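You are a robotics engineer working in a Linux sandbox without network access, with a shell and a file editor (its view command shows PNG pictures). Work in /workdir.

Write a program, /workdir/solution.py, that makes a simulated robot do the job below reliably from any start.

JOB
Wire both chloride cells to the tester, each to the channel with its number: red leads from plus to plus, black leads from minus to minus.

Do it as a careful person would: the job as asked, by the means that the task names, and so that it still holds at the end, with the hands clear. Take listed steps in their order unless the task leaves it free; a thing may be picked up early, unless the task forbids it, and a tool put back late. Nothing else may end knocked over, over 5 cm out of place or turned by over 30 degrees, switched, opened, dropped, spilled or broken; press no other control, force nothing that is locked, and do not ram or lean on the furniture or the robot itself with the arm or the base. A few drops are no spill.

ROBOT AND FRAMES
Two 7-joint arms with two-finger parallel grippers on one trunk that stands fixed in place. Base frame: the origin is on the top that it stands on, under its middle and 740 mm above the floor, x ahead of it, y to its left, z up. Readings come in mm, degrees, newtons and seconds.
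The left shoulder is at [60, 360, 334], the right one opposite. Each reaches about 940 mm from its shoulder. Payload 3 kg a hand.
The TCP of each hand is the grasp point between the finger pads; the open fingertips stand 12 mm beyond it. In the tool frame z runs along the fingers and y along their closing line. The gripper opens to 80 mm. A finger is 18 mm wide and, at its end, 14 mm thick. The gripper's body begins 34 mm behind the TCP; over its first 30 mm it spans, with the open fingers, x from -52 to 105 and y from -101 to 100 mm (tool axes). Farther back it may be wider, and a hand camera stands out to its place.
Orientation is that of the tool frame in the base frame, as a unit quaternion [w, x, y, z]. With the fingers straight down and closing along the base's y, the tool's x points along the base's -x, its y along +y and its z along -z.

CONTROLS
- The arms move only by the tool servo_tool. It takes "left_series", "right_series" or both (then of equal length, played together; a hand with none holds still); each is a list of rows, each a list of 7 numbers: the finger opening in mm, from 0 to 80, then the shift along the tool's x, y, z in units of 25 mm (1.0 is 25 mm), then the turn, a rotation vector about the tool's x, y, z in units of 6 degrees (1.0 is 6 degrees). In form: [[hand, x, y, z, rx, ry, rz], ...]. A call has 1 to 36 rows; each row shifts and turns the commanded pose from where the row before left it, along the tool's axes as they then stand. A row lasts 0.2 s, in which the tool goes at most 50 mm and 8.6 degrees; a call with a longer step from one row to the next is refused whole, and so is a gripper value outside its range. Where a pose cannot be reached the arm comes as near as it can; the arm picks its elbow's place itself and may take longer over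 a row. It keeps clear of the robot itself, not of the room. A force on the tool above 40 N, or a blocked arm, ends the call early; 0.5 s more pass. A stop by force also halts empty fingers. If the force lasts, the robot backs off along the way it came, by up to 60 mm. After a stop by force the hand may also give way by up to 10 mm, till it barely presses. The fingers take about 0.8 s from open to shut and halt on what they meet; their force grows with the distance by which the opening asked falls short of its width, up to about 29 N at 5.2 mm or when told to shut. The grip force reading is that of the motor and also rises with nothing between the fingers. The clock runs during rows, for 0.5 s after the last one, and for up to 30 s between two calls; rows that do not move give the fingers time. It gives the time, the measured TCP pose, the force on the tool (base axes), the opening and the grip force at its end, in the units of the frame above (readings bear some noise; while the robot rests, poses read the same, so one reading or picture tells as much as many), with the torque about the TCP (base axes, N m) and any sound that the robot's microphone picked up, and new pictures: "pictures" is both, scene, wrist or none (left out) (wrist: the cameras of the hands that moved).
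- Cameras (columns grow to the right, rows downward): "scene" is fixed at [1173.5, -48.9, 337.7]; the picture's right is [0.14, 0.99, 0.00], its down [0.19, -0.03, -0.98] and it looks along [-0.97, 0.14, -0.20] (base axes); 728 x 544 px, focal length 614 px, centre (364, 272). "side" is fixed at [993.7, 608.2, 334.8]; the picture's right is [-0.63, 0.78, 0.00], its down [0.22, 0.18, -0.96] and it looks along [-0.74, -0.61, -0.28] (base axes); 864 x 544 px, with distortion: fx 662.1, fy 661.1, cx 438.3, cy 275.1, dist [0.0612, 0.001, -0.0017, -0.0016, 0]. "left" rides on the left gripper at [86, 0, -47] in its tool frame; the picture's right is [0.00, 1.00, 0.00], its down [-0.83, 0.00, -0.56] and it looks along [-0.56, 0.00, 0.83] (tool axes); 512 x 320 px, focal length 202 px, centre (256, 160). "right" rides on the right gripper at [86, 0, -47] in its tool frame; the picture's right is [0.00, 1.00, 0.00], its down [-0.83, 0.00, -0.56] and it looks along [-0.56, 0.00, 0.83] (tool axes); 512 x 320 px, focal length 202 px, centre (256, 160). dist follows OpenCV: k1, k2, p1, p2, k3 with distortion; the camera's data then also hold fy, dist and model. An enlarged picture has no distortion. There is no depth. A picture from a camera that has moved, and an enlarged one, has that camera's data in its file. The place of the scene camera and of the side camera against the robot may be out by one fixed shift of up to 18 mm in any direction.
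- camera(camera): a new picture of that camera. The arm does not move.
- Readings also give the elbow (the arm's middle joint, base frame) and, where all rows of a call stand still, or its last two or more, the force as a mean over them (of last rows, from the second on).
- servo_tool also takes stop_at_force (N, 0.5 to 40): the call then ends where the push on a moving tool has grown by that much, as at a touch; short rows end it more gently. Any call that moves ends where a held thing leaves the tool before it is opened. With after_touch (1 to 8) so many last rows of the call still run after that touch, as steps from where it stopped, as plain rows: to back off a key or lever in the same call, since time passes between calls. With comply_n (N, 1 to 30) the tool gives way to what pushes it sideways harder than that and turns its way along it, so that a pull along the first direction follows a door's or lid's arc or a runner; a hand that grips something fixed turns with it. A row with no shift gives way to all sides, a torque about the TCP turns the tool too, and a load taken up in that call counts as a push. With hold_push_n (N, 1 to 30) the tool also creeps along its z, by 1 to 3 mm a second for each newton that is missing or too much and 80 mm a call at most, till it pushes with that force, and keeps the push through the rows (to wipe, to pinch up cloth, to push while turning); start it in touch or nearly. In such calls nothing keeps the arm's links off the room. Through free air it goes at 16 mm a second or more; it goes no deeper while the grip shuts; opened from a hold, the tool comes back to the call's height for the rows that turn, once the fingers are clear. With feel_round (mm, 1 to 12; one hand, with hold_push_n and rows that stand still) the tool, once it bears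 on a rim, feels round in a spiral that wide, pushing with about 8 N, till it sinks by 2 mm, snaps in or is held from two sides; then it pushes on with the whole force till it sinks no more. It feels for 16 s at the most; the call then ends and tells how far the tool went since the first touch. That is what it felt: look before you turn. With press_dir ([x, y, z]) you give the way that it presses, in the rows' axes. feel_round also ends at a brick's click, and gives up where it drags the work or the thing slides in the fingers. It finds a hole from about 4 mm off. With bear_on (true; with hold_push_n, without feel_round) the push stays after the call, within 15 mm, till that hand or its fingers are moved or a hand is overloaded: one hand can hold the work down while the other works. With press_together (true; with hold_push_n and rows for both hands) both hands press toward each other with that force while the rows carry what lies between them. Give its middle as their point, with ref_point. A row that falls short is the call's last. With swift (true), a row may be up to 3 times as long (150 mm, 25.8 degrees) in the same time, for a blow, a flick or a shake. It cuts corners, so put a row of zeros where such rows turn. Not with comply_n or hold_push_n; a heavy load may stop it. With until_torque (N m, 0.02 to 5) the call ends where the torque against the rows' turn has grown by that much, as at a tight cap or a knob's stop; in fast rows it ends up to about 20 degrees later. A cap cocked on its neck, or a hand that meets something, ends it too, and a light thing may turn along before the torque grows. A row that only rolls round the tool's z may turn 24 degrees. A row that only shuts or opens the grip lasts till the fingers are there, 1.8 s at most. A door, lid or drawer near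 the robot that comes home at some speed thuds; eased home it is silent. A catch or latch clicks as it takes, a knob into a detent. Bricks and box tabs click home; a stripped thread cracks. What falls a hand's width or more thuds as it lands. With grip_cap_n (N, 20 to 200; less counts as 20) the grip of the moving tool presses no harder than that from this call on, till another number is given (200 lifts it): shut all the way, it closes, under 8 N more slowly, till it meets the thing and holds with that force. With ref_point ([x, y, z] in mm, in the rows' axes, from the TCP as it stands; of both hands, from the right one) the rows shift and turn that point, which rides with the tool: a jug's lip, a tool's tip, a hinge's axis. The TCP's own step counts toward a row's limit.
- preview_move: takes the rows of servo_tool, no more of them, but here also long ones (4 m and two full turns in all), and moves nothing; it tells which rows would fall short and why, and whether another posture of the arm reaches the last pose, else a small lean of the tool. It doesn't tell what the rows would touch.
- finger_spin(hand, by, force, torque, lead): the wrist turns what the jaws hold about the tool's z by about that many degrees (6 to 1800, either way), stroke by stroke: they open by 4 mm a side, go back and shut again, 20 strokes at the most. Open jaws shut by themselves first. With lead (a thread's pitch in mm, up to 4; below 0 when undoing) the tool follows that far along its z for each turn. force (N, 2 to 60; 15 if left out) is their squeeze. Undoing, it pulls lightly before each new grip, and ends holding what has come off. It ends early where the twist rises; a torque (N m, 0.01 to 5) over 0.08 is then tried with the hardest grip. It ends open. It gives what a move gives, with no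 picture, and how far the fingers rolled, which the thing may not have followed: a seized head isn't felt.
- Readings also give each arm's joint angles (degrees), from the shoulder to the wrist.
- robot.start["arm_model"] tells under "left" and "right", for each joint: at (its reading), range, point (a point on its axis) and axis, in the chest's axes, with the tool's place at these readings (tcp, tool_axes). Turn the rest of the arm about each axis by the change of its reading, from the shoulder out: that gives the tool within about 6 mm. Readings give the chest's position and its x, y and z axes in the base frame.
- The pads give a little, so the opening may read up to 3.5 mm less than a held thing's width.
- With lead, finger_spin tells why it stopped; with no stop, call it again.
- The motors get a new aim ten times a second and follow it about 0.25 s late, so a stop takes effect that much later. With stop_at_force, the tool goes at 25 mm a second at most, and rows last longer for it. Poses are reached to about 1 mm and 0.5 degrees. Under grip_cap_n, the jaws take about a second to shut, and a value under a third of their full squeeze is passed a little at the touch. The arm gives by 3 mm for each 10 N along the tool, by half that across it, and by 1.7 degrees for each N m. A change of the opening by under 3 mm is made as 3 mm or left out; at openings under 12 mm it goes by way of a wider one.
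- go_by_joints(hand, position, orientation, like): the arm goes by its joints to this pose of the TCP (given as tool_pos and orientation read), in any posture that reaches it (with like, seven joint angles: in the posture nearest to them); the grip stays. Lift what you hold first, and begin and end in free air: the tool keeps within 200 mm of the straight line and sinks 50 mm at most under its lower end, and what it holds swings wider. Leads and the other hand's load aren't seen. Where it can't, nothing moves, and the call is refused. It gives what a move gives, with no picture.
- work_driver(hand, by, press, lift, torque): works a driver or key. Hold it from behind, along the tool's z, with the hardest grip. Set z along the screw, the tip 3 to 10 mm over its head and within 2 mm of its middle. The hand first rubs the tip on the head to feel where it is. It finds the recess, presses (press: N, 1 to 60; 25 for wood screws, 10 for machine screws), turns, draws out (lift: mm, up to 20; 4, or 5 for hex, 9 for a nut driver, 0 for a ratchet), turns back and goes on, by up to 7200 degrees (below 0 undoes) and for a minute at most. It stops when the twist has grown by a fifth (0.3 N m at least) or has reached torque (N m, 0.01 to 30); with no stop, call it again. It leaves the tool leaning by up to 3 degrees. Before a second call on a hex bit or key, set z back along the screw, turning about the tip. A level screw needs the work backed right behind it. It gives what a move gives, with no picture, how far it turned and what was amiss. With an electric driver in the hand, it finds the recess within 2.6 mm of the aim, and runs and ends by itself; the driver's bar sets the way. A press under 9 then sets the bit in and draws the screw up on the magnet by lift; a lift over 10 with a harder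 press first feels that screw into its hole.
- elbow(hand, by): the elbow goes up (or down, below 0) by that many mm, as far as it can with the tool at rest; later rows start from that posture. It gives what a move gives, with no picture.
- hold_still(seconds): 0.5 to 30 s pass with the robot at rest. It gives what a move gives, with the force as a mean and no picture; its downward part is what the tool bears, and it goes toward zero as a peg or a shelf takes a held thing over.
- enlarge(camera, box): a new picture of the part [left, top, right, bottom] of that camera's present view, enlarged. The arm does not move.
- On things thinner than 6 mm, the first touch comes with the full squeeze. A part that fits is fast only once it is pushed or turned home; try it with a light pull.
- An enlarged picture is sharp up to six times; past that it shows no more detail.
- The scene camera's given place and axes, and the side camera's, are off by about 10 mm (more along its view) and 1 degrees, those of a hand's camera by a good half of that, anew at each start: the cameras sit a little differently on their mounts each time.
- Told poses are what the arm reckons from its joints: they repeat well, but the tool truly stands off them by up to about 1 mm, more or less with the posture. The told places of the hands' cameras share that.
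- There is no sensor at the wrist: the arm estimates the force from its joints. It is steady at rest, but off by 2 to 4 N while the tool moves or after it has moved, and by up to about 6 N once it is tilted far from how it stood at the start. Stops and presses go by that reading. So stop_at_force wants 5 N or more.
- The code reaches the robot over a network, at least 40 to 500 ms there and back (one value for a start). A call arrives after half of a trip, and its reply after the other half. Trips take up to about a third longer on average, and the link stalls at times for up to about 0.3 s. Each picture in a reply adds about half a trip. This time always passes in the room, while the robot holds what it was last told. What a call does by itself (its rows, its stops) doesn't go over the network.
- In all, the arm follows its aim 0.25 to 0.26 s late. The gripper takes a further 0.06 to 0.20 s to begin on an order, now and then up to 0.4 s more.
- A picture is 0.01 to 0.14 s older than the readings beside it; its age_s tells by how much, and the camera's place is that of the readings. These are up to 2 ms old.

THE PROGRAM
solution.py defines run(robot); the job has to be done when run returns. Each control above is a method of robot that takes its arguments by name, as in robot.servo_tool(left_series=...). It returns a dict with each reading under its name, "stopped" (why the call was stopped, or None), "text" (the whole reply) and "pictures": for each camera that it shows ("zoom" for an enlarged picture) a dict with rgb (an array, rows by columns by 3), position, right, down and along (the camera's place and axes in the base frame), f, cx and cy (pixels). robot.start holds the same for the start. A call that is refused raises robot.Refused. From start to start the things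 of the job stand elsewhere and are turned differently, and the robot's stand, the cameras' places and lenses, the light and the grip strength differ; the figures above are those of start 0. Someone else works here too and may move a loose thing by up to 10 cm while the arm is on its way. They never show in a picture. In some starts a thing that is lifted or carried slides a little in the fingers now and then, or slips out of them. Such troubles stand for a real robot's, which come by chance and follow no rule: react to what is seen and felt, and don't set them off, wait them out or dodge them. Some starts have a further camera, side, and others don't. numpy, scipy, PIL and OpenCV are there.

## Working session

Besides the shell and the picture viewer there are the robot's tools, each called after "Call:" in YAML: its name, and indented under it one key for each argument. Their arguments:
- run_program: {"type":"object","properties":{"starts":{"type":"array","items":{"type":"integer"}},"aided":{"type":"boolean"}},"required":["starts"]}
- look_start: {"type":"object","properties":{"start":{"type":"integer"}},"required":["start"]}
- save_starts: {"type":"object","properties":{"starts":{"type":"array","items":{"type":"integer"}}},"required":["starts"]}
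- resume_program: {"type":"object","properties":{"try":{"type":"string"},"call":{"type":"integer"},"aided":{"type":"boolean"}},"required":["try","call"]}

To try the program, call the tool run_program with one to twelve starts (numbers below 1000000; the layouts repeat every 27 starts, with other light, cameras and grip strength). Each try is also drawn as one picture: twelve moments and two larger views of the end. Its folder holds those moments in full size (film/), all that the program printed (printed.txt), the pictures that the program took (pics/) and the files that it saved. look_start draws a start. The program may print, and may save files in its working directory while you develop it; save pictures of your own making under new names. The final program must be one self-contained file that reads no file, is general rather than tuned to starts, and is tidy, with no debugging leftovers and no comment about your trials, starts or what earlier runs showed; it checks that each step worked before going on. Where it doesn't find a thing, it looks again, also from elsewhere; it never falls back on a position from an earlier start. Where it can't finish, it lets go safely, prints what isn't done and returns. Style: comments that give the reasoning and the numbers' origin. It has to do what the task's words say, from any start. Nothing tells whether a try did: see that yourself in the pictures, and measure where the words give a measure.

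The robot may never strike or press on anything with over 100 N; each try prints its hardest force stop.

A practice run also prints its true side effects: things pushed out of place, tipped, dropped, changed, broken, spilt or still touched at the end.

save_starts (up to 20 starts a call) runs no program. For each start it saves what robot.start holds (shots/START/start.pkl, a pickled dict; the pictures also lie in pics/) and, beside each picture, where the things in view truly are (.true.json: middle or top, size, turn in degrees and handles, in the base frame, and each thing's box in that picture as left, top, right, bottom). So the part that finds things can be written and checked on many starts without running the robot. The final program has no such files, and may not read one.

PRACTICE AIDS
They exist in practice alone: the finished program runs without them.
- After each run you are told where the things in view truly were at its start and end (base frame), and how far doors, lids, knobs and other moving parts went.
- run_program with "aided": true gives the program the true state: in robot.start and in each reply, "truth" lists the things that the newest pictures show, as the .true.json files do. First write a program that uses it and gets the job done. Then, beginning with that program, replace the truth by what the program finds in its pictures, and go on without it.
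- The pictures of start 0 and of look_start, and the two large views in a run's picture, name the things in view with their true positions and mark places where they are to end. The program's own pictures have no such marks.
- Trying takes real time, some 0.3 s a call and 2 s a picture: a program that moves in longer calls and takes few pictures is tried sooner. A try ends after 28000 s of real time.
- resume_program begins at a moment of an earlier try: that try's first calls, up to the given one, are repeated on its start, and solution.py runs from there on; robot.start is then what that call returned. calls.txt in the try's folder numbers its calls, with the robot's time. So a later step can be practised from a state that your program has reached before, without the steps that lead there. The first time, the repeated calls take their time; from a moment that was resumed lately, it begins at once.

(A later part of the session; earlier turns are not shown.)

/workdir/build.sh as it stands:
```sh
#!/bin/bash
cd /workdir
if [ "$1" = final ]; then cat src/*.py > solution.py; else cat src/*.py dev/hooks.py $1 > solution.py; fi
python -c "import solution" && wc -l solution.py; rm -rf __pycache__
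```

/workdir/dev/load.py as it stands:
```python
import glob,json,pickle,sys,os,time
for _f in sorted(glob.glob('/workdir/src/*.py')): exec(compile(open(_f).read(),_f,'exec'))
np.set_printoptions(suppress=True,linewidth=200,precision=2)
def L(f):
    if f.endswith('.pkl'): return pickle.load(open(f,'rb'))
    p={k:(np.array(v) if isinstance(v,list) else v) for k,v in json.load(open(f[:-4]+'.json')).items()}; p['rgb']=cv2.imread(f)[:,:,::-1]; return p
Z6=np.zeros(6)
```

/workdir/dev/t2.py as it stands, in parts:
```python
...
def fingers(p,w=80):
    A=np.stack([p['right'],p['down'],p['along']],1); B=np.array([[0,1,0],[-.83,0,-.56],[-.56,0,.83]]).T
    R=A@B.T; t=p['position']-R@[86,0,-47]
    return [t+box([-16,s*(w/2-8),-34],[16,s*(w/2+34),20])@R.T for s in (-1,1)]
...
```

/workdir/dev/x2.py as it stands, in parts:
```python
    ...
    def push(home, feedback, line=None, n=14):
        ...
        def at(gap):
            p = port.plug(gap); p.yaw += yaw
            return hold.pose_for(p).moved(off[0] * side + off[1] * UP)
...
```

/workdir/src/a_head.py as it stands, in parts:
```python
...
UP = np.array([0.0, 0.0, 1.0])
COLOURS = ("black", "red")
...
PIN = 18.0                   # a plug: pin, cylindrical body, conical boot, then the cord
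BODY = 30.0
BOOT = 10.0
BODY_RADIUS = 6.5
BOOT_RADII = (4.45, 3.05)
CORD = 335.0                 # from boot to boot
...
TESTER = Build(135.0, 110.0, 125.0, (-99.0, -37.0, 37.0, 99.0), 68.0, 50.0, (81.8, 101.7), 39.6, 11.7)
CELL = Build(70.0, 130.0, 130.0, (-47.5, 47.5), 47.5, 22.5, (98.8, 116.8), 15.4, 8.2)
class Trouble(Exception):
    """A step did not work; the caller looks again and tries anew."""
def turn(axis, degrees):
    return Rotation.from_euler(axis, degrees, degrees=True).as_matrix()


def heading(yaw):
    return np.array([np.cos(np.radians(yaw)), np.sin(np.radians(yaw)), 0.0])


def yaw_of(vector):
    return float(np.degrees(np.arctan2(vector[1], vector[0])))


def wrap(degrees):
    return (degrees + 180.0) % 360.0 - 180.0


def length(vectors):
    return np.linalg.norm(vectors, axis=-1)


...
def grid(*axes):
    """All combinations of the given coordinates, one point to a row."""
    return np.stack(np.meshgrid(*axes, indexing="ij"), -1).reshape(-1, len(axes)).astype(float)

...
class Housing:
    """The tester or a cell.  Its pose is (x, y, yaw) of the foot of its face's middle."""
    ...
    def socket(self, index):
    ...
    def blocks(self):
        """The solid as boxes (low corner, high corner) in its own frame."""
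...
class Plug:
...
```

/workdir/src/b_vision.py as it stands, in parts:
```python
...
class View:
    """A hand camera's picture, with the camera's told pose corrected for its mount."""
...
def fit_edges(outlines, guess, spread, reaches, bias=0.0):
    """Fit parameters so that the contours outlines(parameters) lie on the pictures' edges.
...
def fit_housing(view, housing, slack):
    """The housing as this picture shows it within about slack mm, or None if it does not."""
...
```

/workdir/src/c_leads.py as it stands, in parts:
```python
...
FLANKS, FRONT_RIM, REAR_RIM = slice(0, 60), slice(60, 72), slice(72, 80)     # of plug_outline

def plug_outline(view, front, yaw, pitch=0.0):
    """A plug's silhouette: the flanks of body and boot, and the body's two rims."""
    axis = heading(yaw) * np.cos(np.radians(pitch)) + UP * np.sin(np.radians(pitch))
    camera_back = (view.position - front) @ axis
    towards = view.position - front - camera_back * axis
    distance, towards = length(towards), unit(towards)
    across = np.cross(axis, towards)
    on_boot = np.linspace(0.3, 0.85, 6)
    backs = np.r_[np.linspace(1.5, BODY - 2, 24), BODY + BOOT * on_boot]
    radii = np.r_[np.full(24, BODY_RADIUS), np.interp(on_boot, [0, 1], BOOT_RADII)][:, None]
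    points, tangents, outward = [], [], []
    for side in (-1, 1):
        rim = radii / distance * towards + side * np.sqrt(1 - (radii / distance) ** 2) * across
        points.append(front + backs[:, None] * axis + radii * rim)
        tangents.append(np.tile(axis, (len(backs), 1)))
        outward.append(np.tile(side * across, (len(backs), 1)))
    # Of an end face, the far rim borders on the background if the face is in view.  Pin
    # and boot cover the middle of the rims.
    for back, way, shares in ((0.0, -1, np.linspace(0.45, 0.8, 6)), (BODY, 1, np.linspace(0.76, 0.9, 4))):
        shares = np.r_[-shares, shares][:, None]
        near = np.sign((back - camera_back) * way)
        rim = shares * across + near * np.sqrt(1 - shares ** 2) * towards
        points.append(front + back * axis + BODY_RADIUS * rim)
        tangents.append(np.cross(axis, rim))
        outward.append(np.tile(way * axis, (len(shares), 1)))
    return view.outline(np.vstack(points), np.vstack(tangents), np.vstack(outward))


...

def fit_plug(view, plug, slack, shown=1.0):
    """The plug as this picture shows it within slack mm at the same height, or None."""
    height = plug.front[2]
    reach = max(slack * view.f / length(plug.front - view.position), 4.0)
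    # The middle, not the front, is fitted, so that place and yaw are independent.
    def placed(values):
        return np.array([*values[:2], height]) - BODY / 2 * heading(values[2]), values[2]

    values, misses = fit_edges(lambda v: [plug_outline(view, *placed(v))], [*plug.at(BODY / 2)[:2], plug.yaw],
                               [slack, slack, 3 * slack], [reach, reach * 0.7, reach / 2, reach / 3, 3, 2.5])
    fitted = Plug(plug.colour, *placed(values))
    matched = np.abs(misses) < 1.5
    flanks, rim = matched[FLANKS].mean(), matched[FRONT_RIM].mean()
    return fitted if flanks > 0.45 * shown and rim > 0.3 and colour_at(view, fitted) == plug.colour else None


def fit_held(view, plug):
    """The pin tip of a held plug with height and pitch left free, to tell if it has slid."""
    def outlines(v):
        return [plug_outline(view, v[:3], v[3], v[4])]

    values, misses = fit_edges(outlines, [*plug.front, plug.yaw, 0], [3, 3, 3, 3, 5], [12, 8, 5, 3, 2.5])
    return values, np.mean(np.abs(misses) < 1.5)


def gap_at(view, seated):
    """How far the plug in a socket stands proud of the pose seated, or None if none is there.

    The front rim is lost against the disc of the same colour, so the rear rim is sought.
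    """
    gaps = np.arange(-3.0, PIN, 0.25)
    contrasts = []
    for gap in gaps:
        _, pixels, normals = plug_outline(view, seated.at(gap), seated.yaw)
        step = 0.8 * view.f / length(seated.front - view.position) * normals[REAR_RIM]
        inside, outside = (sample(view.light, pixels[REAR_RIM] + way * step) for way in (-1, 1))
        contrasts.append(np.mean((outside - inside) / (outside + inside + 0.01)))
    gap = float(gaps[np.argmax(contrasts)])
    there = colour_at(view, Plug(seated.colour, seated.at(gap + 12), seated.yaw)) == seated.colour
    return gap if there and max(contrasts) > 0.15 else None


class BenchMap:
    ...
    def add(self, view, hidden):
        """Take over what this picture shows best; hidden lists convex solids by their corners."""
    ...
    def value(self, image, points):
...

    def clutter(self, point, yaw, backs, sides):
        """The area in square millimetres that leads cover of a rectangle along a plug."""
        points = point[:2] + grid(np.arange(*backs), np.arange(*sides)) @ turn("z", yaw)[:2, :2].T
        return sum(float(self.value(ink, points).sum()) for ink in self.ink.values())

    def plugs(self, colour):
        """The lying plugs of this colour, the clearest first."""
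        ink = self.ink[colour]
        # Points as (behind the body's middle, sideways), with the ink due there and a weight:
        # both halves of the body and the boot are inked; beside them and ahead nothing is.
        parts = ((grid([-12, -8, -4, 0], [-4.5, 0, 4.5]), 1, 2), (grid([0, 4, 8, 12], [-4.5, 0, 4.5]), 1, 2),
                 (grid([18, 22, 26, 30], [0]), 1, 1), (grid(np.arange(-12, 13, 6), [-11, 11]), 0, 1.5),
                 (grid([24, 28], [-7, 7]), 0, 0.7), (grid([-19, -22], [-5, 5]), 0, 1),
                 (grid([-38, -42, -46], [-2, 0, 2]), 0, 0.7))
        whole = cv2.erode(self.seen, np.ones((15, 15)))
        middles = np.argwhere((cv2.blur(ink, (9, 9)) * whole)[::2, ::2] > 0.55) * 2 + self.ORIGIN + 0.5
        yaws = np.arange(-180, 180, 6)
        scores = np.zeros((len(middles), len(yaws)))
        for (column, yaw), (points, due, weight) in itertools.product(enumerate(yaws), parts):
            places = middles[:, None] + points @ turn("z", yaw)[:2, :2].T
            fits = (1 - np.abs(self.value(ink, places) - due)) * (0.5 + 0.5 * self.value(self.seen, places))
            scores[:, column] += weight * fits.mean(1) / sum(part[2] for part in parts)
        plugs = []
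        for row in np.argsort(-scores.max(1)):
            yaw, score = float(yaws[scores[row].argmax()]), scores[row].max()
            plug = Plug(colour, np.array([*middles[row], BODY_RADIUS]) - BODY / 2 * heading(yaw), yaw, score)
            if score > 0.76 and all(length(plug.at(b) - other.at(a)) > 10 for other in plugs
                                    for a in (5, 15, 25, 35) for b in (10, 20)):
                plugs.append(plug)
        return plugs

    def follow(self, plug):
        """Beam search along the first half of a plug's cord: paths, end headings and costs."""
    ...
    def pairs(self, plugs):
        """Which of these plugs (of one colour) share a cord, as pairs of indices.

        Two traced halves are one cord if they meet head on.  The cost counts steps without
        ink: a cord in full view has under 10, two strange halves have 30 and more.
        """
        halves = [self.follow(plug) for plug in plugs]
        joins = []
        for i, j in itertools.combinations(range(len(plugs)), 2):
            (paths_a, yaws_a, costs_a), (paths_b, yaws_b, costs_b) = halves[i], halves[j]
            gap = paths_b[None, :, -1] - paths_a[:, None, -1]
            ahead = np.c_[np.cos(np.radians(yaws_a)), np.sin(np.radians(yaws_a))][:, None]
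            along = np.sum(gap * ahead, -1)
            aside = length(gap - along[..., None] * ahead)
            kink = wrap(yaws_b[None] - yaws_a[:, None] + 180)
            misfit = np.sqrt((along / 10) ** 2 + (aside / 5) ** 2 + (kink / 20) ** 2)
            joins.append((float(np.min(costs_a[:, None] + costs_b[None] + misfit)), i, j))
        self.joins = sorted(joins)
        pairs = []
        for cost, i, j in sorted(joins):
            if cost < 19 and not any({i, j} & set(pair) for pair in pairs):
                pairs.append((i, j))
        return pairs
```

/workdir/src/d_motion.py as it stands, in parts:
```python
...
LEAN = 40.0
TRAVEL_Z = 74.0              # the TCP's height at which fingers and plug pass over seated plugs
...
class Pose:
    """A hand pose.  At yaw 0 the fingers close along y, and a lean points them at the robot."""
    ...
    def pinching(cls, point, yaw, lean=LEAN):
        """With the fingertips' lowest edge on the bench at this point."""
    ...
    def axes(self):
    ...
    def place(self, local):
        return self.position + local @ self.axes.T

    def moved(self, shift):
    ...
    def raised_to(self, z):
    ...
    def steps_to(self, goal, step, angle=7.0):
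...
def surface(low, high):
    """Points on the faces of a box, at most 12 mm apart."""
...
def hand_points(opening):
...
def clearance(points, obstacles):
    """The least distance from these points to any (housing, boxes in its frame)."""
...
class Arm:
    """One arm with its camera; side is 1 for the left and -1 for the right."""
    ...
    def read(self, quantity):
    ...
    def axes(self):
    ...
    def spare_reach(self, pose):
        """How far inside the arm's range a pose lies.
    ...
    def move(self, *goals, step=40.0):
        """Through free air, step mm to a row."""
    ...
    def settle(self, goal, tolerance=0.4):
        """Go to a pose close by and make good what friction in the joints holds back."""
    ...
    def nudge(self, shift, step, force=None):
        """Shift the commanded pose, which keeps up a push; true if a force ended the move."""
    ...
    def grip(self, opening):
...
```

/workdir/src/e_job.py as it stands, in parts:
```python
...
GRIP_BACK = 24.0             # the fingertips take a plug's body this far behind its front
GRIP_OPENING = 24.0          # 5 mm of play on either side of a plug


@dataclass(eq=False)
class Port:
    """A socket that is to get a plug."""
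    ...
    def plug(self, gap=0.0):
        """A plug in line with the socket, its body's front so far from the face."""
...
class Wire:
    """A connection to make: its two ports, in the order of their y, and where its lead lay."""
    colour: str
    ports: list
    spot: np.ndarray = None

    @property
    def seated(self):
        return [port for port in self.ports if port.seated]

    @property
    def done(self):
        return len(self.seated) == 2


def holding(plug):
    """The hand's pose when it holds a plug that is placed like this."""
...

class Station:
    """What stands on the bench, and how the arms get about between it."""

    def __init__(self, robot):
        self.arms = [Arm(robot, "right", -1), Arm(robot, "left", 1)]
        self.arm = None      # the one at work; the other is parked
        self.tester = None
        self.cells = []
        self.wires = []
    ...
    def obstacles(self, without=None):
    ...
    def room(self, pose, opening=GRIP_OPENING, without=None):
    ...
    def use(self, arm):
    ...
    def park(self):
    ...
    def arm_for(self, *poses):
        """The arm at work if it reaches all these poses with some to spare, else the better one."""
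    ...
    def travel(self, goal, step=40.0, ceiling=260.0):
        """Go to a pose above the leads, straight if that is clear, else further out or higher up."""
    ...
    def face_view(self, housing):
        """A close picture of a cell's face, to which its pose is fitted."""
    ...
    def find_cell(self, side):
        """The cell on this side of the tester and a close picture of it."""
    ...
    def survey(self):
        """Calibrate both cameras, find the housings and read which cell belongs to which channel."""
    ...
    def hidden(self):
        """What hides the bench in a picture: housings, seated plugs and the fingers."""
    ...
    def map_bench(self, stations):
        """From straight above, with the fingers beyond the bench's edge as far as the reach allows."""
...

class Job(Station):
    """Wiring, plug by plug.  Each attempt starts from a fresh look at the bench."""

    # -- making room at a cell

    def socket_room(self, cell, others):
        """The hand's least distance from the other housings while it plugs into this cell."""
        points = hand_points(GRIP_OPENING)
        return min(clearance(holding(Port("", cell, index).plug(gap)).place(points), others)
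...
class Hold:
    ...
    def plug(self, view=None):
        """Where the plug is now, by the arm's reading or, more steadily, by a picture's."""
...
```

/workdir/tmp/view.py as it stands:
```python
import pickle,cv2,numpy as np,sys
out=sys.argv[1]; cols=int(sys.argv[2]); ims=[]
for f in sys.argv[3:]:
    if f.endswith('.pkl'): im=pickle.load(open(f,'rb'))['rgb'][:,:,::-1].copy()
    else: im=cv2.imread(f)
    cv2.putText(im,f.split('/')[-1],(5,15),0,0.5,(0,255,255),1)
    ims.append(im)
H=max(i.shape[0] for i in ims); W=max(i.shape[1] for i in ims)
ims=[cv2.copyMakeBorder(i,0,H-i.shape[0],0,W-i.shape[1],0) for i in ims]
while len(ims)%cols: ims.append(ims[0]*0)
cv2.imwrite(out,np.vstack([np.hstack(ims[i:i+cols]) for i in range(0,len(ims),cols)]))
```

View /workdir/tmp/a.png

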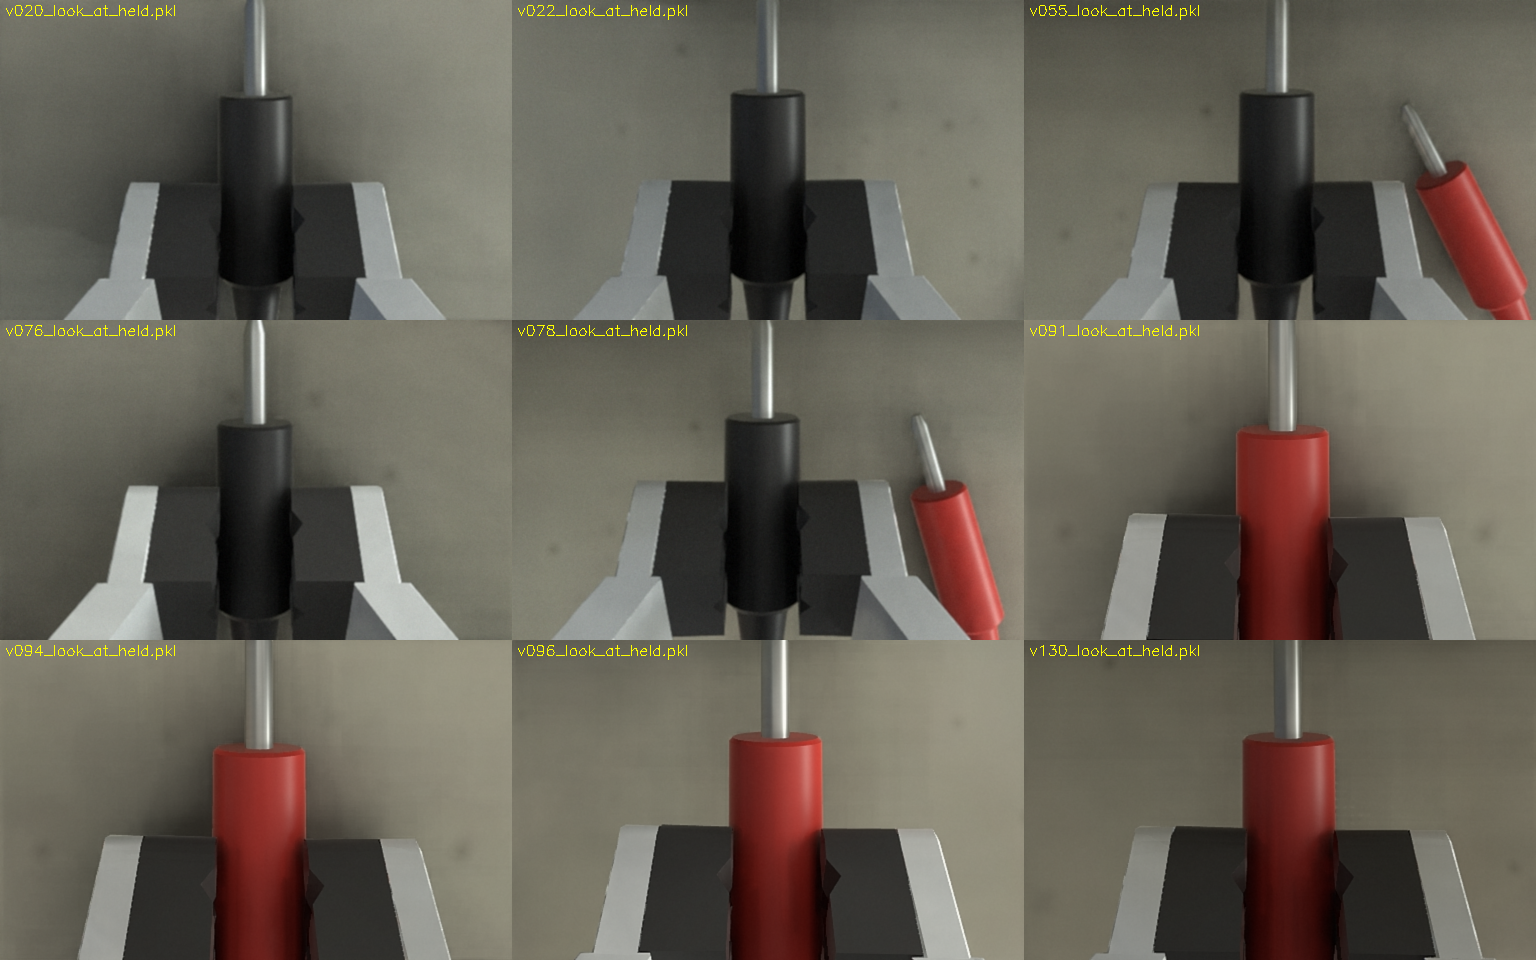

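```bash
cd /workdir/runs/011_start0 && head -5 calls.txt | cut -c1-300; awk '{ if (($0 ~ /[ =](32[0-9]|33[0-9]|34[0-9]|42[0-9]|43[0-9])\.[0-9]/)) print }' calls.txt | cut -c1-220 | head -60
```

```text
1 2.2 s servo_tool
2 5.2 s servo_tool
3 8.8 s servo_tool
4 8.9 s camera
5 11.4 s servo_tool
228 321.3 s servo_tool
229 327.3 s servo_tool
230 328.7 s servo_tool
231 329.9 s servo_tool
232 332.1 s servo_tool
233 332.2 s enlarge
234 334.3 s servo_tool
235 334.4 s enlarge
236 336.8 s servo_tool
237 336.9 s enlarge
238 340.8 s servo_tool
239 343.0 s servo_tool
240 343.1 s enlarge
241 346.3 s servo_tool
242 348.9 s servo_tool
243 348.9 s enlarge
288 422.5 s servo_tool
289 424.2 s servo_tool
290 426.6 s servo_tool
291 426.7 s enlarge
292 429.3 s servo_tool
293 429.4 s enlarge
294 433.1 s servo_tool
295 434.6 s servo_tool
296 437.0 s servo_tool
297 437.1 s enlarge
298 438.9 s servo_tool
299 439.0 s enlarge
```

```bash
cd /workdir/runs/011_start0 && ls v06[0-9]* v07[0-9]* v08[0-4]* | tr '\n' ' '; python ../../tmp/view.py /workdir/tmp/a.png 3 v061*.pkl v063*.pkl v069*.pkl v075*.pkl v080*.pkl v082*.pkl
```

```text
v060_map_bench.pkl v061_hover_look.pkl v062_map_bench.pkl v063_hover_look.pkl v064_map_bench.pkl v065_map_bench.pkl v066_map_bench.pkl v067_map_bench.pkl v068_map_bench.pkl v069_hover_look.pkl v070_map_bench.pkl v071_map_bench.pkl v072_map_bench.pkl v073_map_bench.pkl v074_map_bench.pkl v075_hover_look.pkl v076_look_at_held.pkl v077_aim.pkl v078_look_at_held.pkl v079_map_bench.pkl v080_hover_look.pkl v081_map_bench.pkl v082_hover_look.pkl v083_map_bench.pkl v084_map_bench.pkl 
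```

View /workdir/tmp/a.png

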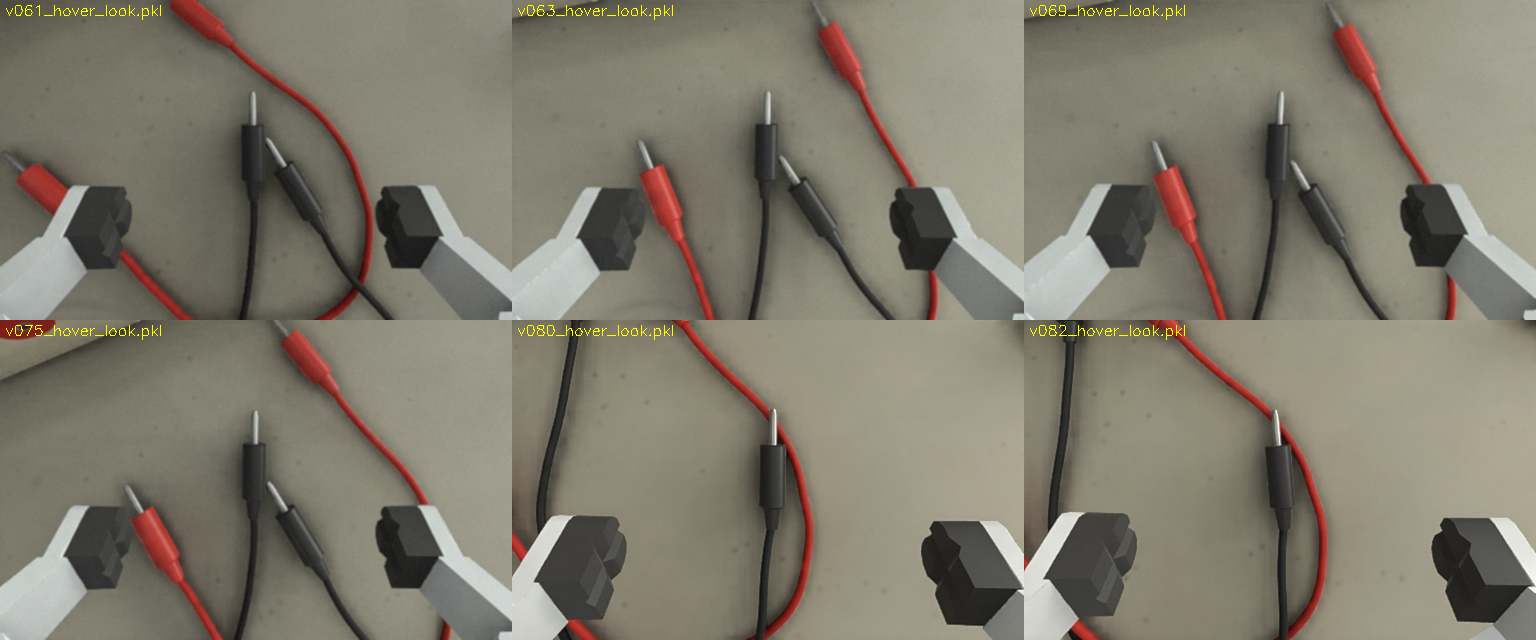

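```bash
cd /workdir && cp -r src tmp/src_v1 && python - <<'EOF'
import re
p='src/c_leads.py'; s=open(p).read()
a=s.index('def fit_held'); b=s.index('def gap_at')
s=s[:a]+'''def fit_held(view, plug):
    """The front of a held plug, or None.  The pads keep its yaw and hide all but 12 mm of it."""
    free = np.r_[0:10, 30:40, FRONT_RIM]

    def outlines(values):
        _, pixels, normals = plug_outline(view, np.array([*values, plug.front[2]]), plug.yaw)
        return [(view, pixels[free], normals[free])]

    millimetre = view.f / length(plug.front - view.position)
    values, misses = fit_edges(outlines, plug.front[:2], [4, 4], millimetre * np.array([5, 3, 2, 1, 0.6]))
    matched = np.abs(misses) < 0.4 * millimetre
    return np.array([*values, plug.front[2]]) if min(matched[:20].mean(), matched[20:].mean()) > 0.4 else None


'''+s[b:]
s=s.replace('def plug_outline(view, front, yaw, pitch=0.0):','def plug_outline(view, front, yaw):')
s=s.replace('    axis = heading(yaw) * np.cos(np.radians(pitch)) + UP * np.sin(np.radians(pitch))\n','    axis = heading(yaw)\n')
s=s.replace('def fit_plug(view, plug, slack, shown=1.0):','def fit_plug(view, plug, slack):').replace('flanks > 0.45 * shown','flanks > 0.45')
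a=s.index('    def clutter('); b=s.index('    def plugs(')
s=s[:a]+'''    def cover(self, image, point, yaw, backs, sides):
        """The square millimetres that an image covers of a rectangle along a plug."""
        points = point[:2] + grid(np.arange(*backs), np.arange(*sides)) @ turn("z", yaw)[:2, :2].T
        return float(self.value(image, points).sum())

    def foreign(self, plug):
        """An image of all that lies about, except this plug and the first half of its cord."""
        def draw(points, value, width):
            pixels = np.int32(np.array(points)[:, :2] - self.ORIGIN)[:, ::-1]
            cv2.polylines(image, [pixels], False, value, width)

        image = np.minimum(sum(self.ink.values()), 1)
        draw([plug.at(0), plug.at(BODY + BOOT)], 0.0, 17)
        draw(self.follow(plug)[0][0], 0.0, 10)
        for other in itertools.chain(*map(self.plugs, COLOURS)):     # bright pins leave no ink
            if length(other.front - plug.front) > 8:
                draw([other.at(0), other.at(-PIN)], 1.0, 4)
        return image

'''+s[b:]
s=s.replace("        self.joins = sorted(joins)\n","        self.joins = sorted(joins)\n")
open(p,'w').write(s)
EOF
cat > tmp/t_held.py <<'EOF'
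exec(open('/workdir/dev/load.py').read())
for f in sorted(glob.glob('/workdir/runs/011_start0/v*held.pkl')):
    d=L(f); v=View(d,d['mount'])
    front=d['tool']+d['axes']@np.array([12.9,0,22.4]); yaw=wrap(yaw_of(d['axes'][:,1])-90)
    r=fit_held(v,Plug('red',front,yaw))
    print(f[-22:],round(d['tool'][2]),None if r is None else (r-front)@turn('z',yaw))
EOF
python tmp/t_held.py
```

```text
/v020_look_at_held.pkl 15 [-0.08  0.18  0.  ]
/v022_look_at_held.pkl 54 [-0.68  0.05  0.  ]
/v025_look_at_held.pkl 15 [-0.06  0.65  0.  ]
/v029_look_at_held.pkl 15 [ 0.15 -2.66  0.  ]
/v033_look_at_held.pkl 15 [-0.24 -2.38  0.  ]
/v037_look_at_held.pkl 15 [-1.24 -2.52  0.  ]
/v041_look_at_held.pkl 15 [-1.05 -2.72  0.  ]
/v045_look_at_held.pkl 15 [-0.68 -0.02  0.  ]
/v049_look_at_held.pkl 15 [-0.41  0.68  0.  ]
/v053_look_at_held.pkl 15 [-0.32  0.47  0.  ]
/v055_look_at_held.pkl 54 [-1.16  0.29  0.  ]
/v076_look_at_held.pkl 15 [4.5  0.54 0.  ]
/v078_look_at_held.pkl 53 [2.98 0.22 0.  ]
/v091_look_at_held.pkl 15 [ 1.12 -0.69  0.  ]
/v094_look_at_held.pkl 15 [ 0.51 -0.7   0.  ]
/v096_look_at_held.pkl 53 [-0.68 -1.41  0.  ]
/v099_look_at_held.pkl 15 [ 0.47 -0.72  0.  ]
/v102_look_at_held.pkl 15 [-0.22 -0.52  0.  ]
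/v105_look_at_held.pkl 15 [ 0.69 -0.83  0.  ]
/v108_look_at_held.pkl 15 [ 0.27 -1.03  0.  ]
/v112_look_at_held.pkl 15 [-0.43 -1.17  0.  ]
/v116_look_at_held.pkl 15 [ 0.28 -0.72  0.  ]
/v119_look_at_held.pkl 15 [ 0.08 -0.57  0.  ]
/v122_look_at_held.pkl 15 [ 0.75 -0.9   0.  ]
/v125_look_at_held.pkl 15 [ 1.29 -0.87  0.  ]
/v128_look_at_held.pkl 15 [ 0.53 -0.63  0.  ]
/v130_look_at_held.pkl 54 [-0.71 -1.32  0.  ]
/v131_look_at_held.pkl 55 [-0.75 -1.24  0.  ]
/v132_look_at_held.pkl 51 [-0.74 -1.22  0.  ]
/v133_look_at_held.pkl 55 [-0.75 -0.95  0.  ]
/v134_look_at_held.pkl 53 [-0.57 -0.92  0.  ]
/v139_look_at_held.pkl 15 [-0.   -0.78  0.  ]
/v142_look_at_held.pkl 15 [ 0.73 -0.67  0.  ]
/v145_look_at_held.pkl 15 [ 0.06 -0.76  0.  ]
```

```bash
cd /workdir && python - <<'EOF'
s=open('src/e_job.py').read()
head=s[:s.index('class Job(Station):')]
head=head.replace('''class Station:''','''def pushing(plug):
    """The hand's pose with the leading edge of its fingertips on the rear face of a plug's body."""
    pose = Pose(plug.at(BODY), plug.yaw)
    return pose.moved(-pose.axes @ [9.0, 0.0, 12.0])


def shifted(cell, change):
    """A cell with its middle shifted and turned by (x, y, degrees)."""
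    yaw = cell.yaw + change[2]
    return Housing(CELL, [*(cell.middle + CELL.depth / 2 * heading(yaw))[:2] + change[:2], yaw])


def change_between(before, after):
    return np.array([*(after.middle - before.middle)[:2], after.yaw - before.yaw])


class Station:''')
open('src/e_station.py','w').write(head.rstrip()+'\n')
EOF
rm src/e_job.py; cat > src/f_job.py <<'EOF'


class Job(Station):
    """Wiring, plug by plug.  Each attempt starts from a fresh look at the bench."""

    def __init__(self, robot):
        super().__init__(robot)
        self.moved_by_us = {}    # for each cell, as (x, y, degrees)
        self.mistaken = []       # places where a close look showed no plug
        self.bad_grips = []      # poses in which a pinch failed

    # -- moving a cell

    def socket_room(self, cell, others):
        """The hand's least distance from the other housings while it plugs into this cell."""
        points = hand_points(GRIP_OPENING)
        return min(clearance(holding(Port("", cell, index).plug(gap)).place(points), others)
                   for gap in (-3, 20, 45) for index in (0, 1))

    def roomy_pose(self, cell):
        """The nearest pose of a cell that lets the hand, which is 204 mm wide, past the tester."""
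        others = self.obstacles(without=cell)
        shell = np.vstack([surface(*box) for box in cell.blocks()])
        least = min(clearance(cell.place(shell), others) - 1, 5.0)
        changes = grid(np.arange(0, 101, 4), np.arange(-48, 49, 4), np.arange(-45, 46, 3))
        shares = np.c_[length(changes[:, :2]) / 50, np.abs(changes[:, 2]) / 30]     # of what may stay
        for change in changes[np.argsort(shares.max(1) + 0.2 * shares.sum(1))]:
            if (self.socket_room(shifted(cell, change), others) > 9 and
                    all(clearance(shifted(cell, k * change).place(shell), others) > least for k in (0.3, 0.6, 1))):
                return shifted(cell, change)
        raise Trouble("no place for the cell leaves room for the hand")

    def relocate(self, cell):
        """Measure a cell anew, and search for it if it is no longer where it was."""
        self.use(self.arm_for(*(holding(Port("", cell, index).plug(60)) for index in (0, 1))) or self.arm)
        if not self.face_view(cell):
            cell.pose = self.find_cell(np.sign(cell.pose[1] - self.tester.pose[1]))[0].pose

    def note_move(self, cell, before):
        self.moved_by_us[cell] = self.moved_by_us.get(cell, 0) + change_between(before, cell)

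    def drag(self, cell, goal):
        """Slide a cell to a goal by the top front edge of its block nearer to the tester."""
        before = Housing(CELL, cell.pose)
        side = CELL.sockets[int(cell.pose[1] < self.tester.pose[1])]
        start, end = (Pose(h.place([-1, side, CELL.height - 1]), h.yaw, 35.0) for h in (cell, goal))
        self.use(self.arm_for(start, end) or self.arm)
        arm = self.arm
        arm.opening = 62.0
        self.travel(start.moved(-35 * start.axes[:, 2]))
        try:
            if arm.nudge(start.position - arm.pose.position, 5.0, force=10):
                raise Trouble("the fingers met the cell")
            arm.grip(0)
            if abs(arm.width - 45) > 5:
                raise Trouble("the fingers missed the cell's block")
            arm.move(*start.steps_to(end, 4.0, 1.5))
            cell.pose = goal.pose
        finally:
            arm.grip(62)
            arm.move(arm.pose.moved(-45 * arm.axes[:, 2]), step=15.0)
            self.relocate(cell)
            self.note_move(cell, before)

    def make_room(self, cell):
        for _ in range(4):
            if self.socket_room(cell, self.obstacles(without=cell)) > 4:
                return
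            self.relocate(cell)
            self.drag(cell, self.roomy_pose(cell))
        raise Trouble("the cell does not move clear of the tester")

    def displacement(self, cell):
        """Our move of a cell as a share of the 50 mm and 30 degrees that may stay."""
        change = self.moved_by_us.get(cell, np.zeros(3))
        return max(length(change[:2]) / 50, abs(change[2]) / 30)

    def put_back(self, cell):
        self.relocate(cell)
        self.drag(cell, shifted(cell, self.moved_by_us[cell] * (0.4 / self.displacement(cell) - 1)))

    # -- finding a lead

    def loose_ends(self, bench, wire):
        """The lying plugs on this map that belong to the wire's lead, or [] if that is in doubt."""
        twin = next(w for w in self.wires if w.colour == wire.colour and w is not wire)
        loose = [plug for plug in bench.plugs(wire.colour)
                 if all(length(plug.front - place) > 8 for place in self.mistaken)][:6]
        if twin.done:
            return loose[:2 - len(wire.seated)]
        owners = [None] * len(loose) + [w for w in (wire, twin) for _ in w.seated]
        ends = loose + [port.plug() for w in (wire, twin) for port in w.seated]
        leads = {}
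        for pair in bench.pairs(ends):
            owner = next((owners[k] for k in pair if owners[k]), None)
            if owner is None:    # an untouched lead goes to the wire to which it lies nearer
                spot = np.mean([ends[k].front for k in pair], 0)
                owner = min((w for w in (wire, twin) if not w.seated), key=lambda w: length(w.spot - spot), default=None)
            leads.setdefault(owner, pair)
        if wire in leads:
            return [loose[k] for k in leads[wire] if k < len(loose)]
        if twin in leads and len(bench.views) > 1:
            return [plug for k, plug in enumerate(loose) if k not in leads[twin]][:2 - len(wire.seated)]
        return []

    def whole_bench(self, offset=0.0):
        return self.map_bench(self.tester.pose[1] + offset + np.array([-330, -110, 110, 330]))

    def allot_leads(self):
        """Of the two leads of a colour, each goes to the wire on its side of the bench."""
        bench = self.whole_bench()
        for colour in COLOURS:
            wires = sorted((w for w in self.wires if w.colour == colour), key=lambda w: w.middle[1])
            plugs = bench.plugs(colour)[:6]
            spots = [np.mean([plugs[k].front for k in pair], 0) for pair in bench.pairs(plugs)[:2]]
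            for k, wire in enumerate(wires):
                wire.spot = sorted(spots, key=lambda spot: spot[1])[k] if len(spots) == 2 else wire.middle

    def find_lead(self, wire):
        near = np.mean([wire.spot[1]] + [port.plug().front[1] for port in wire.seated])
        for look in (lambda: self.map_bench([near]), self.whole_bench, lambda: self.whole_bench(110.0)):
            bench = look()
            plugs = self.loose_ends(bench, wire)
            if plugs:
                wire.spot = np.mean([plug.front for plug in plugs], 0)
                return bench, plugs
        self.mistaken.clear()
        raise Trouble(f"a {wire.colour} lead was not found")

    # -- taking a plug

    def can_pinch(self, pose):
        fresh = all(length(pose.position - bad.position) > 6 or abs(pose.yaw - bad.yaw) > 12 for bad in self.bad_grips)
        return (fresh and abs(pose.yaw) < 100 and self.arm_for(pose) is not None
                and min(self.room(pose), self.room(pose.raised_to(TRAVEL_Z))) > 4)

    def plug_grip(self, bench, plug):
        """The best pose in which to take a plug for plugging, if the fingers fit round it.

        The flat pads turn a plug into line as they close, so the hand may come askew.
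        """
        foreign = bench.foreign(plug)
        for skew, back in itertools.product((0, 10, -10, 20, -20, 30, -30), GRIP_BACK + np.array([0, -3, 2])):
            pose = Pose.pinching(plug.at(back), plug.yaw + skew)
            if bench.cover(foreign, plug.at(back), pose.yaw, *FOOTPRINT) < 20 and self.can_pinch(pose):
                return pose
        return None

    def tug_grip(self, bench, plug):
        """A pose in which to take a lead anywhere, the distance from the plug's front, and the
        hand's yaw against the lead's.  Near the plug is best: there the stiff cord steers it."""
        foreign, cord = bench.foreign(plug), bench.follow(plug)[0][0]
        places = [(back, plug.at(back), plug.yaw) for back in (18, 8, 26)]
        places += [(BODY + BOOT + k * bench.STEP, cord[k], yaw_of(cord[k + 1] - cord[k - 1])) for k in range(2, 32, 2)]
        grips = []
        for (back, point, yaw), skew, flip in itertools.product(places, (0, 15, -15, 30, -30), (0, 180)):
            cost = 3 * bench.cover(foreign, point, yaw + skew, *FOOTPRINT) + back + abs(skew) / 2 + flip / 9
            grips += [(cost + abs(lean - 20) / 4, Pose.pinching(point, wrap(yaw + skew + flip), lean), back, flip)
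                      for lean in (0.0, 20.0, LEAN)]
        for _, pose, back, flip in sorted(grips, key=lambda grip: grip[0]):
            if self.can_pinch(pose):
                return pose, back, flip
        self.bad_grips.clear()
        raise Trouble("the fingers fit nowhere on the lead")

    def pinch(self, pose, widths):
        """Come down until the fingertips touch the bench, and close on something of these widths."""
        arm = self.arm
        arm.opening = GRIP_OPENING
        self.travel(pose.moved(10 * UP), step=25.0)
        touched = arm.nudge(pose.position - 6 * UP - arm.pose.position, 2.5, force=6)
        if touched and arm.pose.position[2] < pose.position[2] + 3:
            arm.grip(0)
            if widths[0] < arm.width < widths[1]:
                return
        self.bad_grips.append(pose)
        self.let_go()
        raise Trouble("the fingers did not get hold of the lead")

    def let_go(self):
        self.arm.grip(GRIP_OPENING)
        self.arm.move(self.arm.pose.moved(30 * UP), step=10.0)

    def free_place(self, bench, wire, near, back=GRIP_BACK):
        """A clear place close to near where a plug can lie facing the housings and be taken."""
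        places, ink = [], sum(bench.ink.values()) + 0.3 * (1 - bench.seen)
        for x, y in grid(np.arange(340, 481, 14), near[1] + np.arange(-140, 141, 14)):
            plug = Plug(wire.colour, np.array([x, y, BODY_RADIUS]), 0.0)
            span = max([length(port.plug().at(BODY + BOOT) - plug.at(BODY + BOOT)) for port in wire.seated], default=0)
            # The cord needs 90 mm for its two bends, and the bench ends at 590 mm.
            if span < CORD - 90 and x + back < 570:
                cost = bench.cover(ink, plug.front, 0, (-20, 60), (-36, 37)) / 2 + length(plug.front[:2] - near[:2])
                places.append((cost, plug))
        for _, plug in sorted(places, key=lambda place: place[0]):
            if self.room(holding(plug)) > 25 and self.arm.spare_reach(holding(plug)) > 0:
                return plug
        raise Trouble("there is no free place for a plug")

    def set_down(self, pose):
        """Lay what the fingers hold on the bench, drawing it out straight, and let go."""
        arm = self.arm
        try:
            self.travel(pose.moved([-15, 0, 18]), step=20.0, ceiling=TRAVEL_Z)
            arm.nudge(pose.position + 2 * UP - arm.pose.position, 3.0, force=6)
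        finally:
            self.let_go()

    def tug(self, bench, wire, plug, port):
        """Pull a plug that is covered, askew or hemmed in to a place where it can be taken."""
        pose, back, flip = self.tug_grip(bench, plug)
        self.use(self.arm_for(pose))
        near = np.array([max(plug.front[0], 420), np.clip(port.plug().front[1], plug.front[1] - 300, plug.front[1] + 300)])
        place = self.free_place(bench, wire, near, back)
        wire.spot = place.front
        self.pinch(pose, (2, 25))
        self.set_down(Pose.pinching(place.at(back), np.sign(pose.yaw) * flip / 2, pose.lean))

    def hover_look(self, bench, plug):
        """A close look on the way to a plug, which may have been moved meanwhile.

        Returns the plug, and whether its outline is clear enough to take it for plugging.
        """
        arm = self.arm
        arm.opening = 80.0
        poses = [Pose.pinching(plug.at(GRIP_BACK), share * np.clip(plug.yaw, -60, 60), lean).moved(lift * UP)
                 for lift, lean in ((75, LEAN), (130, 30.0), (190, 30.0)) for share in (1, 0.5, 0)]
        pose = next((p for p in poses if self.room(p, arm.opening) > 10 and arm.spare_reach(p) > 0), None)
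        if pose is None:
            return plug, False
        self.travel(pose)
        view = arm.look(plug.at(BODY / 2), 1.6)
        bench.add(view, self.hidden())
        fitted = fit_plug(view, plug, 5)
        for seen in [fitted] if fitted else bench.plugs(plug.colour):
            if length(seen.at(BODY / 2) - plug.at(BODY / 2)) < 12:
                return seen, seen is fitted
        self.mistaken.append(plug.front)
        raise Trouble("the plug is not where it was seen")

    # -- plugging in

    def follow_housing(self, housing):
        """Fit a housing to a picture from here; tells how far its face has moved."""
        view = self.arm.look()
        fitted = fit_housing(view, housing, 8) or fit_housing(view, housing, 24)
        if fitted is None:
            raise Trouble("a housing is not where it was seen")
        shift, housing.pose = length(fitted.pose[:2] - housing.pose[:2]), fitted.pose
        return shift

    def find_hole(self, port, front):
        """Bring the held plug, whose front lies here in the tool frame, some way into a socket.

        A light push feels for the hole, which takes the pin from 1.3 mm off; a hard push
        beside it would tilt the plug in the fingers.  Returns the pin's depth and the
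        offset of the hole from its place in the picture.
        """
        def carrying(plug):
            pose = Pose(plug.front, plug.yaw)
            return pose.moved(-pose.axes @ front)

        arm = self.arm
        self.travel(carrying(port.plug(PIN + 42)).raised_to(TRAVEL_Z), step=20.0, ceiling=TRAVEL_Z)
        self.follow_housing(port.housing)
        ready, out = port.plug(PIN + 4), heading(port.housing.yaw)
        if self.room(holding(port.plug(-2))) < 2 and self.socket_room(port.housing, self.obstacles(port.housing)) < 2:
            raise Trouble("the hand no longer fits before the socket")
        arm.settle(carrying(ready))
        held = Plug(ready.colour, arm.pose.place(front), arm.pose.yaw)
        seen = fit_held(arm.look(held.at(8), 3.0), held) if arm.width > 9 else None
        if seen is None or length(seen - held.front) > 5:
            raise Trouble("the plug has slipped in the fingers")
        front = front + (seen - held.front) @ arm.axes
        for aside, up in SEARCH:
            start = carrying(ready).moved(aside * heading(ready.yaw + 90) + up * UP)
            arm.settle(start)
            depth = -4.0
            # A stop relaxes the arm, so a pin that only rubbed in the hole goes on at the next push.
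            while depth < 7:
                arm.nudge((depth - 10) * out, 2.0, force=8)
                before, depth = depth, (start.position - arm.pose.position) @ out - 4
                if depth < before + 1 or depth < 1.5:
                    break
            if depth > 5.5:
                return depth, arm.pose.position - carrying(port.plug(PIN - depth)).position
            arm.move(start, step=5.0)
        raise Trouble("the pin does not find the hole")

    def push_home(self, port, depth, offset, limit):
        """Push a plug whose pin is in the socket, with up to limit newtons; true if it snaps in.

        A gripped plug tilts with the hand as the arm gives, and jams.  So the fingers, nearly
        closed round the boot, push on the body's rear face, and each step undoes the give.
        """
        arm, out = self.arm, heading(port.housing.yaw)
        home = pushing(port.plug()).moved(offset)
        arm.grip(GRIP_OPENING)
        arm.settle(home.moved((PIN - depth + 3) * out))
        arm.grip(2 * BOOT_RADII[0] + 1.1)
        snapped = False
        for _ in range(24):
            way = home.position - arm.pose.position
            stopped = arm.nudge(way - (way @ out + 1.3) * out, 5.0)
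            snapped = "snap" in str(arm.reading["heard"])
            if snapped or stopped or arm.read("contact_force") @ out > limit or (home.position - arm.pose.position) @ out > 2:
                break
        arm.nudge(6 * out, 3.0)
        arm.grip(GRIP_OPENING)
        return snapped

    def inspect(self, port):
        """How far the plug in a socket stands proud, or None if there is none."""
        pose = holding(port.plug(PIN + 42)).raised_to(TRAVEL_Z + 10)
        self.use(self.arm_for(pose) or self.arm)
        self.travel(pose)
        self.follow_housing(port.housing)
        return gap_at(self.arm.look(port.plug().at(20), 3.0), port.plug())

    def seat(self, port, depth, offset):
        """Push a plug home and look at it.  That takes 15 N, and from 18 N a cell slides."""
        housing = port.housing
        before = Housing(housing.build, housing.pose)
        snapped = self.push_home(port, depth, offset, 28 if housing is self.tester else 20)
        gap = self.inspect(port)
        if housing is not self.tester:
            self.note_move(housing, before)
        print("SEAT", port.name, snapped, gap)
        port.seated = snapped

    def plug_in(self, wire):
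        """One attempt at the next plug of a wire."""
        bench, plugs = self.find_lead(wire)
        ports = [port for port in wire.ports if not port.seated]
        if len(plugs) == 2:      # keep their order, so that the cord gets no twist
            plugs.sort(key=lambda plug: plug.front[1])
            # The plug left lying is disturbed least if the two end about 150 mm apart.
            choices = sorted(zip(plugs, ports, plugs[::-1]), key=lambda c: abs(length(c[1].plug().front - c[2].front) - 150))
        else:
            choices = [(plugs[0], min(ports, key=lambda port: length(port.plug().front - plugs[0].front)))]
        plug, port = max(choices, key=lambda c: self.plug_grip(bench, c[0]) is not None)[:2]
        lying = holding(Plug(plug.colour, plug.front, np.clip(plug.yaw, -60, 60)))
        arm = self.arm_for(lying, holding(port.plug()), holding(port.plug(PIN + 42)))
        self.use(arm or self.arm_for(lying) or self.arm)
        plug, clear = self.hover_look(bench, plug)
        pose = self.plug_grip(bench, plug) if clear and arm else None
        if pose is None or arm.spare_reach(pose) < -10:
            return self.tug(bench, wire, plug, port)
        self.pinch(pose, (10.4, 13.6))       # the 13 mm body, less the give of the pads
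        tips = pose.place(np.array([-9.0, 0, 12]))
        front = tips + BODY_RADIUS * UP - length(tips[:2] - plug.front[:2]) * heading(pose.yaw)
        try:
            depth, offset = self.find_hole(port, (front - arm.pose.position) @ arm.axes)
        except Trouble:
            self.lay_back(bench, wire, port)
            raise
        self.seat(port, depth, offset)

    def lay_back(self, bench, wire, port):
        """Put the plug in the hand on the bench, where it will settle for a new grip."""
        arm = self.arm
        arm.move(arm.pose.moved(20 * heading(arm.pose.yaw)), step=5.0)
        place = self.free_place(bench, wire, port.plug(110).front)
        wire.spot = place.front
        self.set_down(holding(place))
        if port.housing is not self.tester:
            self.relocate(port.housing)

    def work(self):
        self.survey()
        self.allot_leads()
        for wire in sorted(self.wires, key=lambda w: -self.arm.side * w.middle[1]):
            cell = next(port.housing for port in wire.ports if port.housing is not self.tester)
            for _ in range(7):
                try:
                    if not wire.done:
                        self.make_room(cell)
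                        self.plug_in(wire)
                except Trouble as trouble:
                    print("TROUBLE", trouble)
        for cell in self.cells:
            if self.displacement(cell) > 0.8:
                self.put_back(cell)
        self.park()
        print("END", [(p.name, p.seated) for p in self.ports if not p.seated], list(self.moved_by_us.values()), self.arms[0].reading["time_s"])


def run(robot):
    Job(robot).work()
EOF
python - <<'EOF'
p='/workdir/src/e_station.py'; s=open(p).read()
s=s.replace('''GRIP_OPENING = 24.0          # 5 mm of play on either side of a plug
''','''GRIP_OPENING = 24.0          # 5 mm of play on either side of a plug
FOOTPRINT = (-17, 15), (-27, 28)             # of the open fingers up to a plug's height: along, across
# Offsets (sideways, up) at which to feel for a hole: a honeycomb whose cells the hole covers.
SEARCH = ((0, 0), (-1.7, -1), (1.7, 1), (1.7, -1), (-1.7, 1), (0, -2), (0, 2), (0, -4), (0, 4))
''')
s=s.replace('''    @property
    def done(self):''','''    @property
    def middle(self):
        return np.mean([port.plug(100).front for port in self.ports], 0)

    @property
    def done(self):''')
open(p,'w').write(s)
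p='/workdir/src/d_motion.py'; s=open(p).read()
s=s.replace("return self.position + local @ self.axes.T","return self.position + np.asarray(local) @ self.axes.T")
open(p,'w').write(s)
EOF
cat > dev/hooks.py <<'EOF'


# ---- development hooks
import pickle, sys, time as _time, builtins
np.set_printoptions(suppress=True, precision=1, linewidth=250)
_n = [0]; _t = [0.0]; _calls = [0]
_log = open('log.txt', 'w', buffering=1)
def note(*a): builtins.print(f'{_t[0]:6.1f} c{_calls[0]} v{_n[0]}', *a, file=_log)
def print(*a): builtins.print(*a); note('##', *a)
_call = Arm.call
def _call2(self, control, **k):
    try: r = _call(self, control, **k)
    except Trouble as e: note('   REFUSED', e); raise
    _calls[0] += 1
    if 'time_s' in r and f'{self.name}_tool_pos' in r:
        _t[0] = r['time_s']; old = self.reading; self.reading = r; p = self.pose
        f = sys._getframe(1); names = []
        while f and len(names) < 4: names.append(f.f_code.co_name); f = f.f_back
        note('    ', self.name[0], '<'.join(n for n in names if n not in ('play', 'wrapped')), len(k.get(self.name + '_series', [])), p.position, f'y{p.yaw:.1f} l{p.lean:.1f} w{self.width} F', self.read('contact_force'), r.get('stopped') or '', r.get('heard') or '')
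        self.reading = old
    return r
Arm.call = _call2
_look = Arm.look
def _look2(self, at=None, zoom=1.0):
    v = _look(self, at, zoom); _n[0] += 1
    tag = sys._getframe(1).f_code.co_name
    pickle.dump(dict(rgb=v.rgb.astype(np.uint8), f=v.f, cx=v.centre[0], cy=v.centre[1], position=v.told[0], right=v.told[1][:, 0], down=v.told[1][:, 1], along=v.told[1][:, 2],
                     mount=self.mount.copy(), tool=self.pose.position, axes=self.axes, width=self.width, time=self.reading['time_s'], at=at,
                     housings=[(h.build is TESTER, h.pose.copy()) for h in _job[0].housings] if _job else None), open(f'v{_n[0]:03d}_{tag}.pkl', 'wb'))
    return v
Arm.look = _look2
_job = []
def _show(x):
    if isinstance(x, Plug): return f'Plug({x.colour[0]} {x.front[:2]} {x.yaw:.0f} s{x.score:.2f})'
    if isinstance(x, Pose): return f'Pose({x.position} y{x.yaw:.0f} l{x.lean:.0f})'
    if isinstance(x, Port): return x.name
    if isinstance(x, Wire): return 'Wire(' + x.ports[0].name + ')'
    if isinstance(x, Housing): return f'H{x.pose}'
    if isinstance(x, (list, tuple)): return '[' + ', '.join(map(_show, x)) + ']'
    if isinstance(x, BenchMap): return 'map' + str([round(j[0]) for j in getattr(x, 'joins', [])[:4]])
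    if isinstance(x, (float, np.floating)): return f'{x:.1f}'
    if isinstance(x, View): return 'view'
    if isinstance(x, Arm): return x.name
    if callable(x): return ''
    return str(x)
def _wrap(cls, name):
    fn = getattr(cls, name) if cls else globals()[name]
    def wrapped(*a, **k):
        if cls and not _job: _job.append(a[0])
        shown = _show(a[1:] if cls else a)
        try: r = fn(*a, **k)
        except Trouble as e: note(name, shown, '!!', e); raise
        note(name, shown, '->', _show(r)); return r
    if cls: setattr(cls, name, wrapped)
    else: globals()[name] = wrapped
for _name in 'survey find_cell drag relocate put_back find_lead plug_grip tug_grip pinch free_place tug hover_look follow_housing find_hole push_home inspect lay_back steady verify'.split():
    if hasattr(Job, _name): _wrap(Job, _name)
for _name in 'fit_held calibrate'.split(): _wrap(None, _name)
_le = Job.loose_ends
def _le2(self, bench, wire):
    r = _le(self, bench, wire)
    im = np.full((*bench.SIZE, 3), 255.); im -= bench.ink['black'][..., None] * 255; im -= bench.ink['red'][..., None] * [255, 255, 0]
    im = (im.clip(0, 255) * (.8 + .2 * bench.seen[..., None])).astype(np.uint8)
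    P = lambda x: tuple(int(v) for v in (x[:2] - bench.ORIGIN)[::-1])
    for p in r: cv2.arrowedLine(im, P(p.at(30)), P(p.at(-18)), (255, 120, 0), 2)
    c = np.flatnonzero(bench.seen.any(0))
    cv2.imwrite(f'm{_n[0]:03d}.png', im[60:560, c[0]:c[-1]])
    note('loose_ends', _show([bench, wire, r]))
    return r
Job.loose_ends = _le2
EOF
./build.sh
```

```text
1480 solution.py
```

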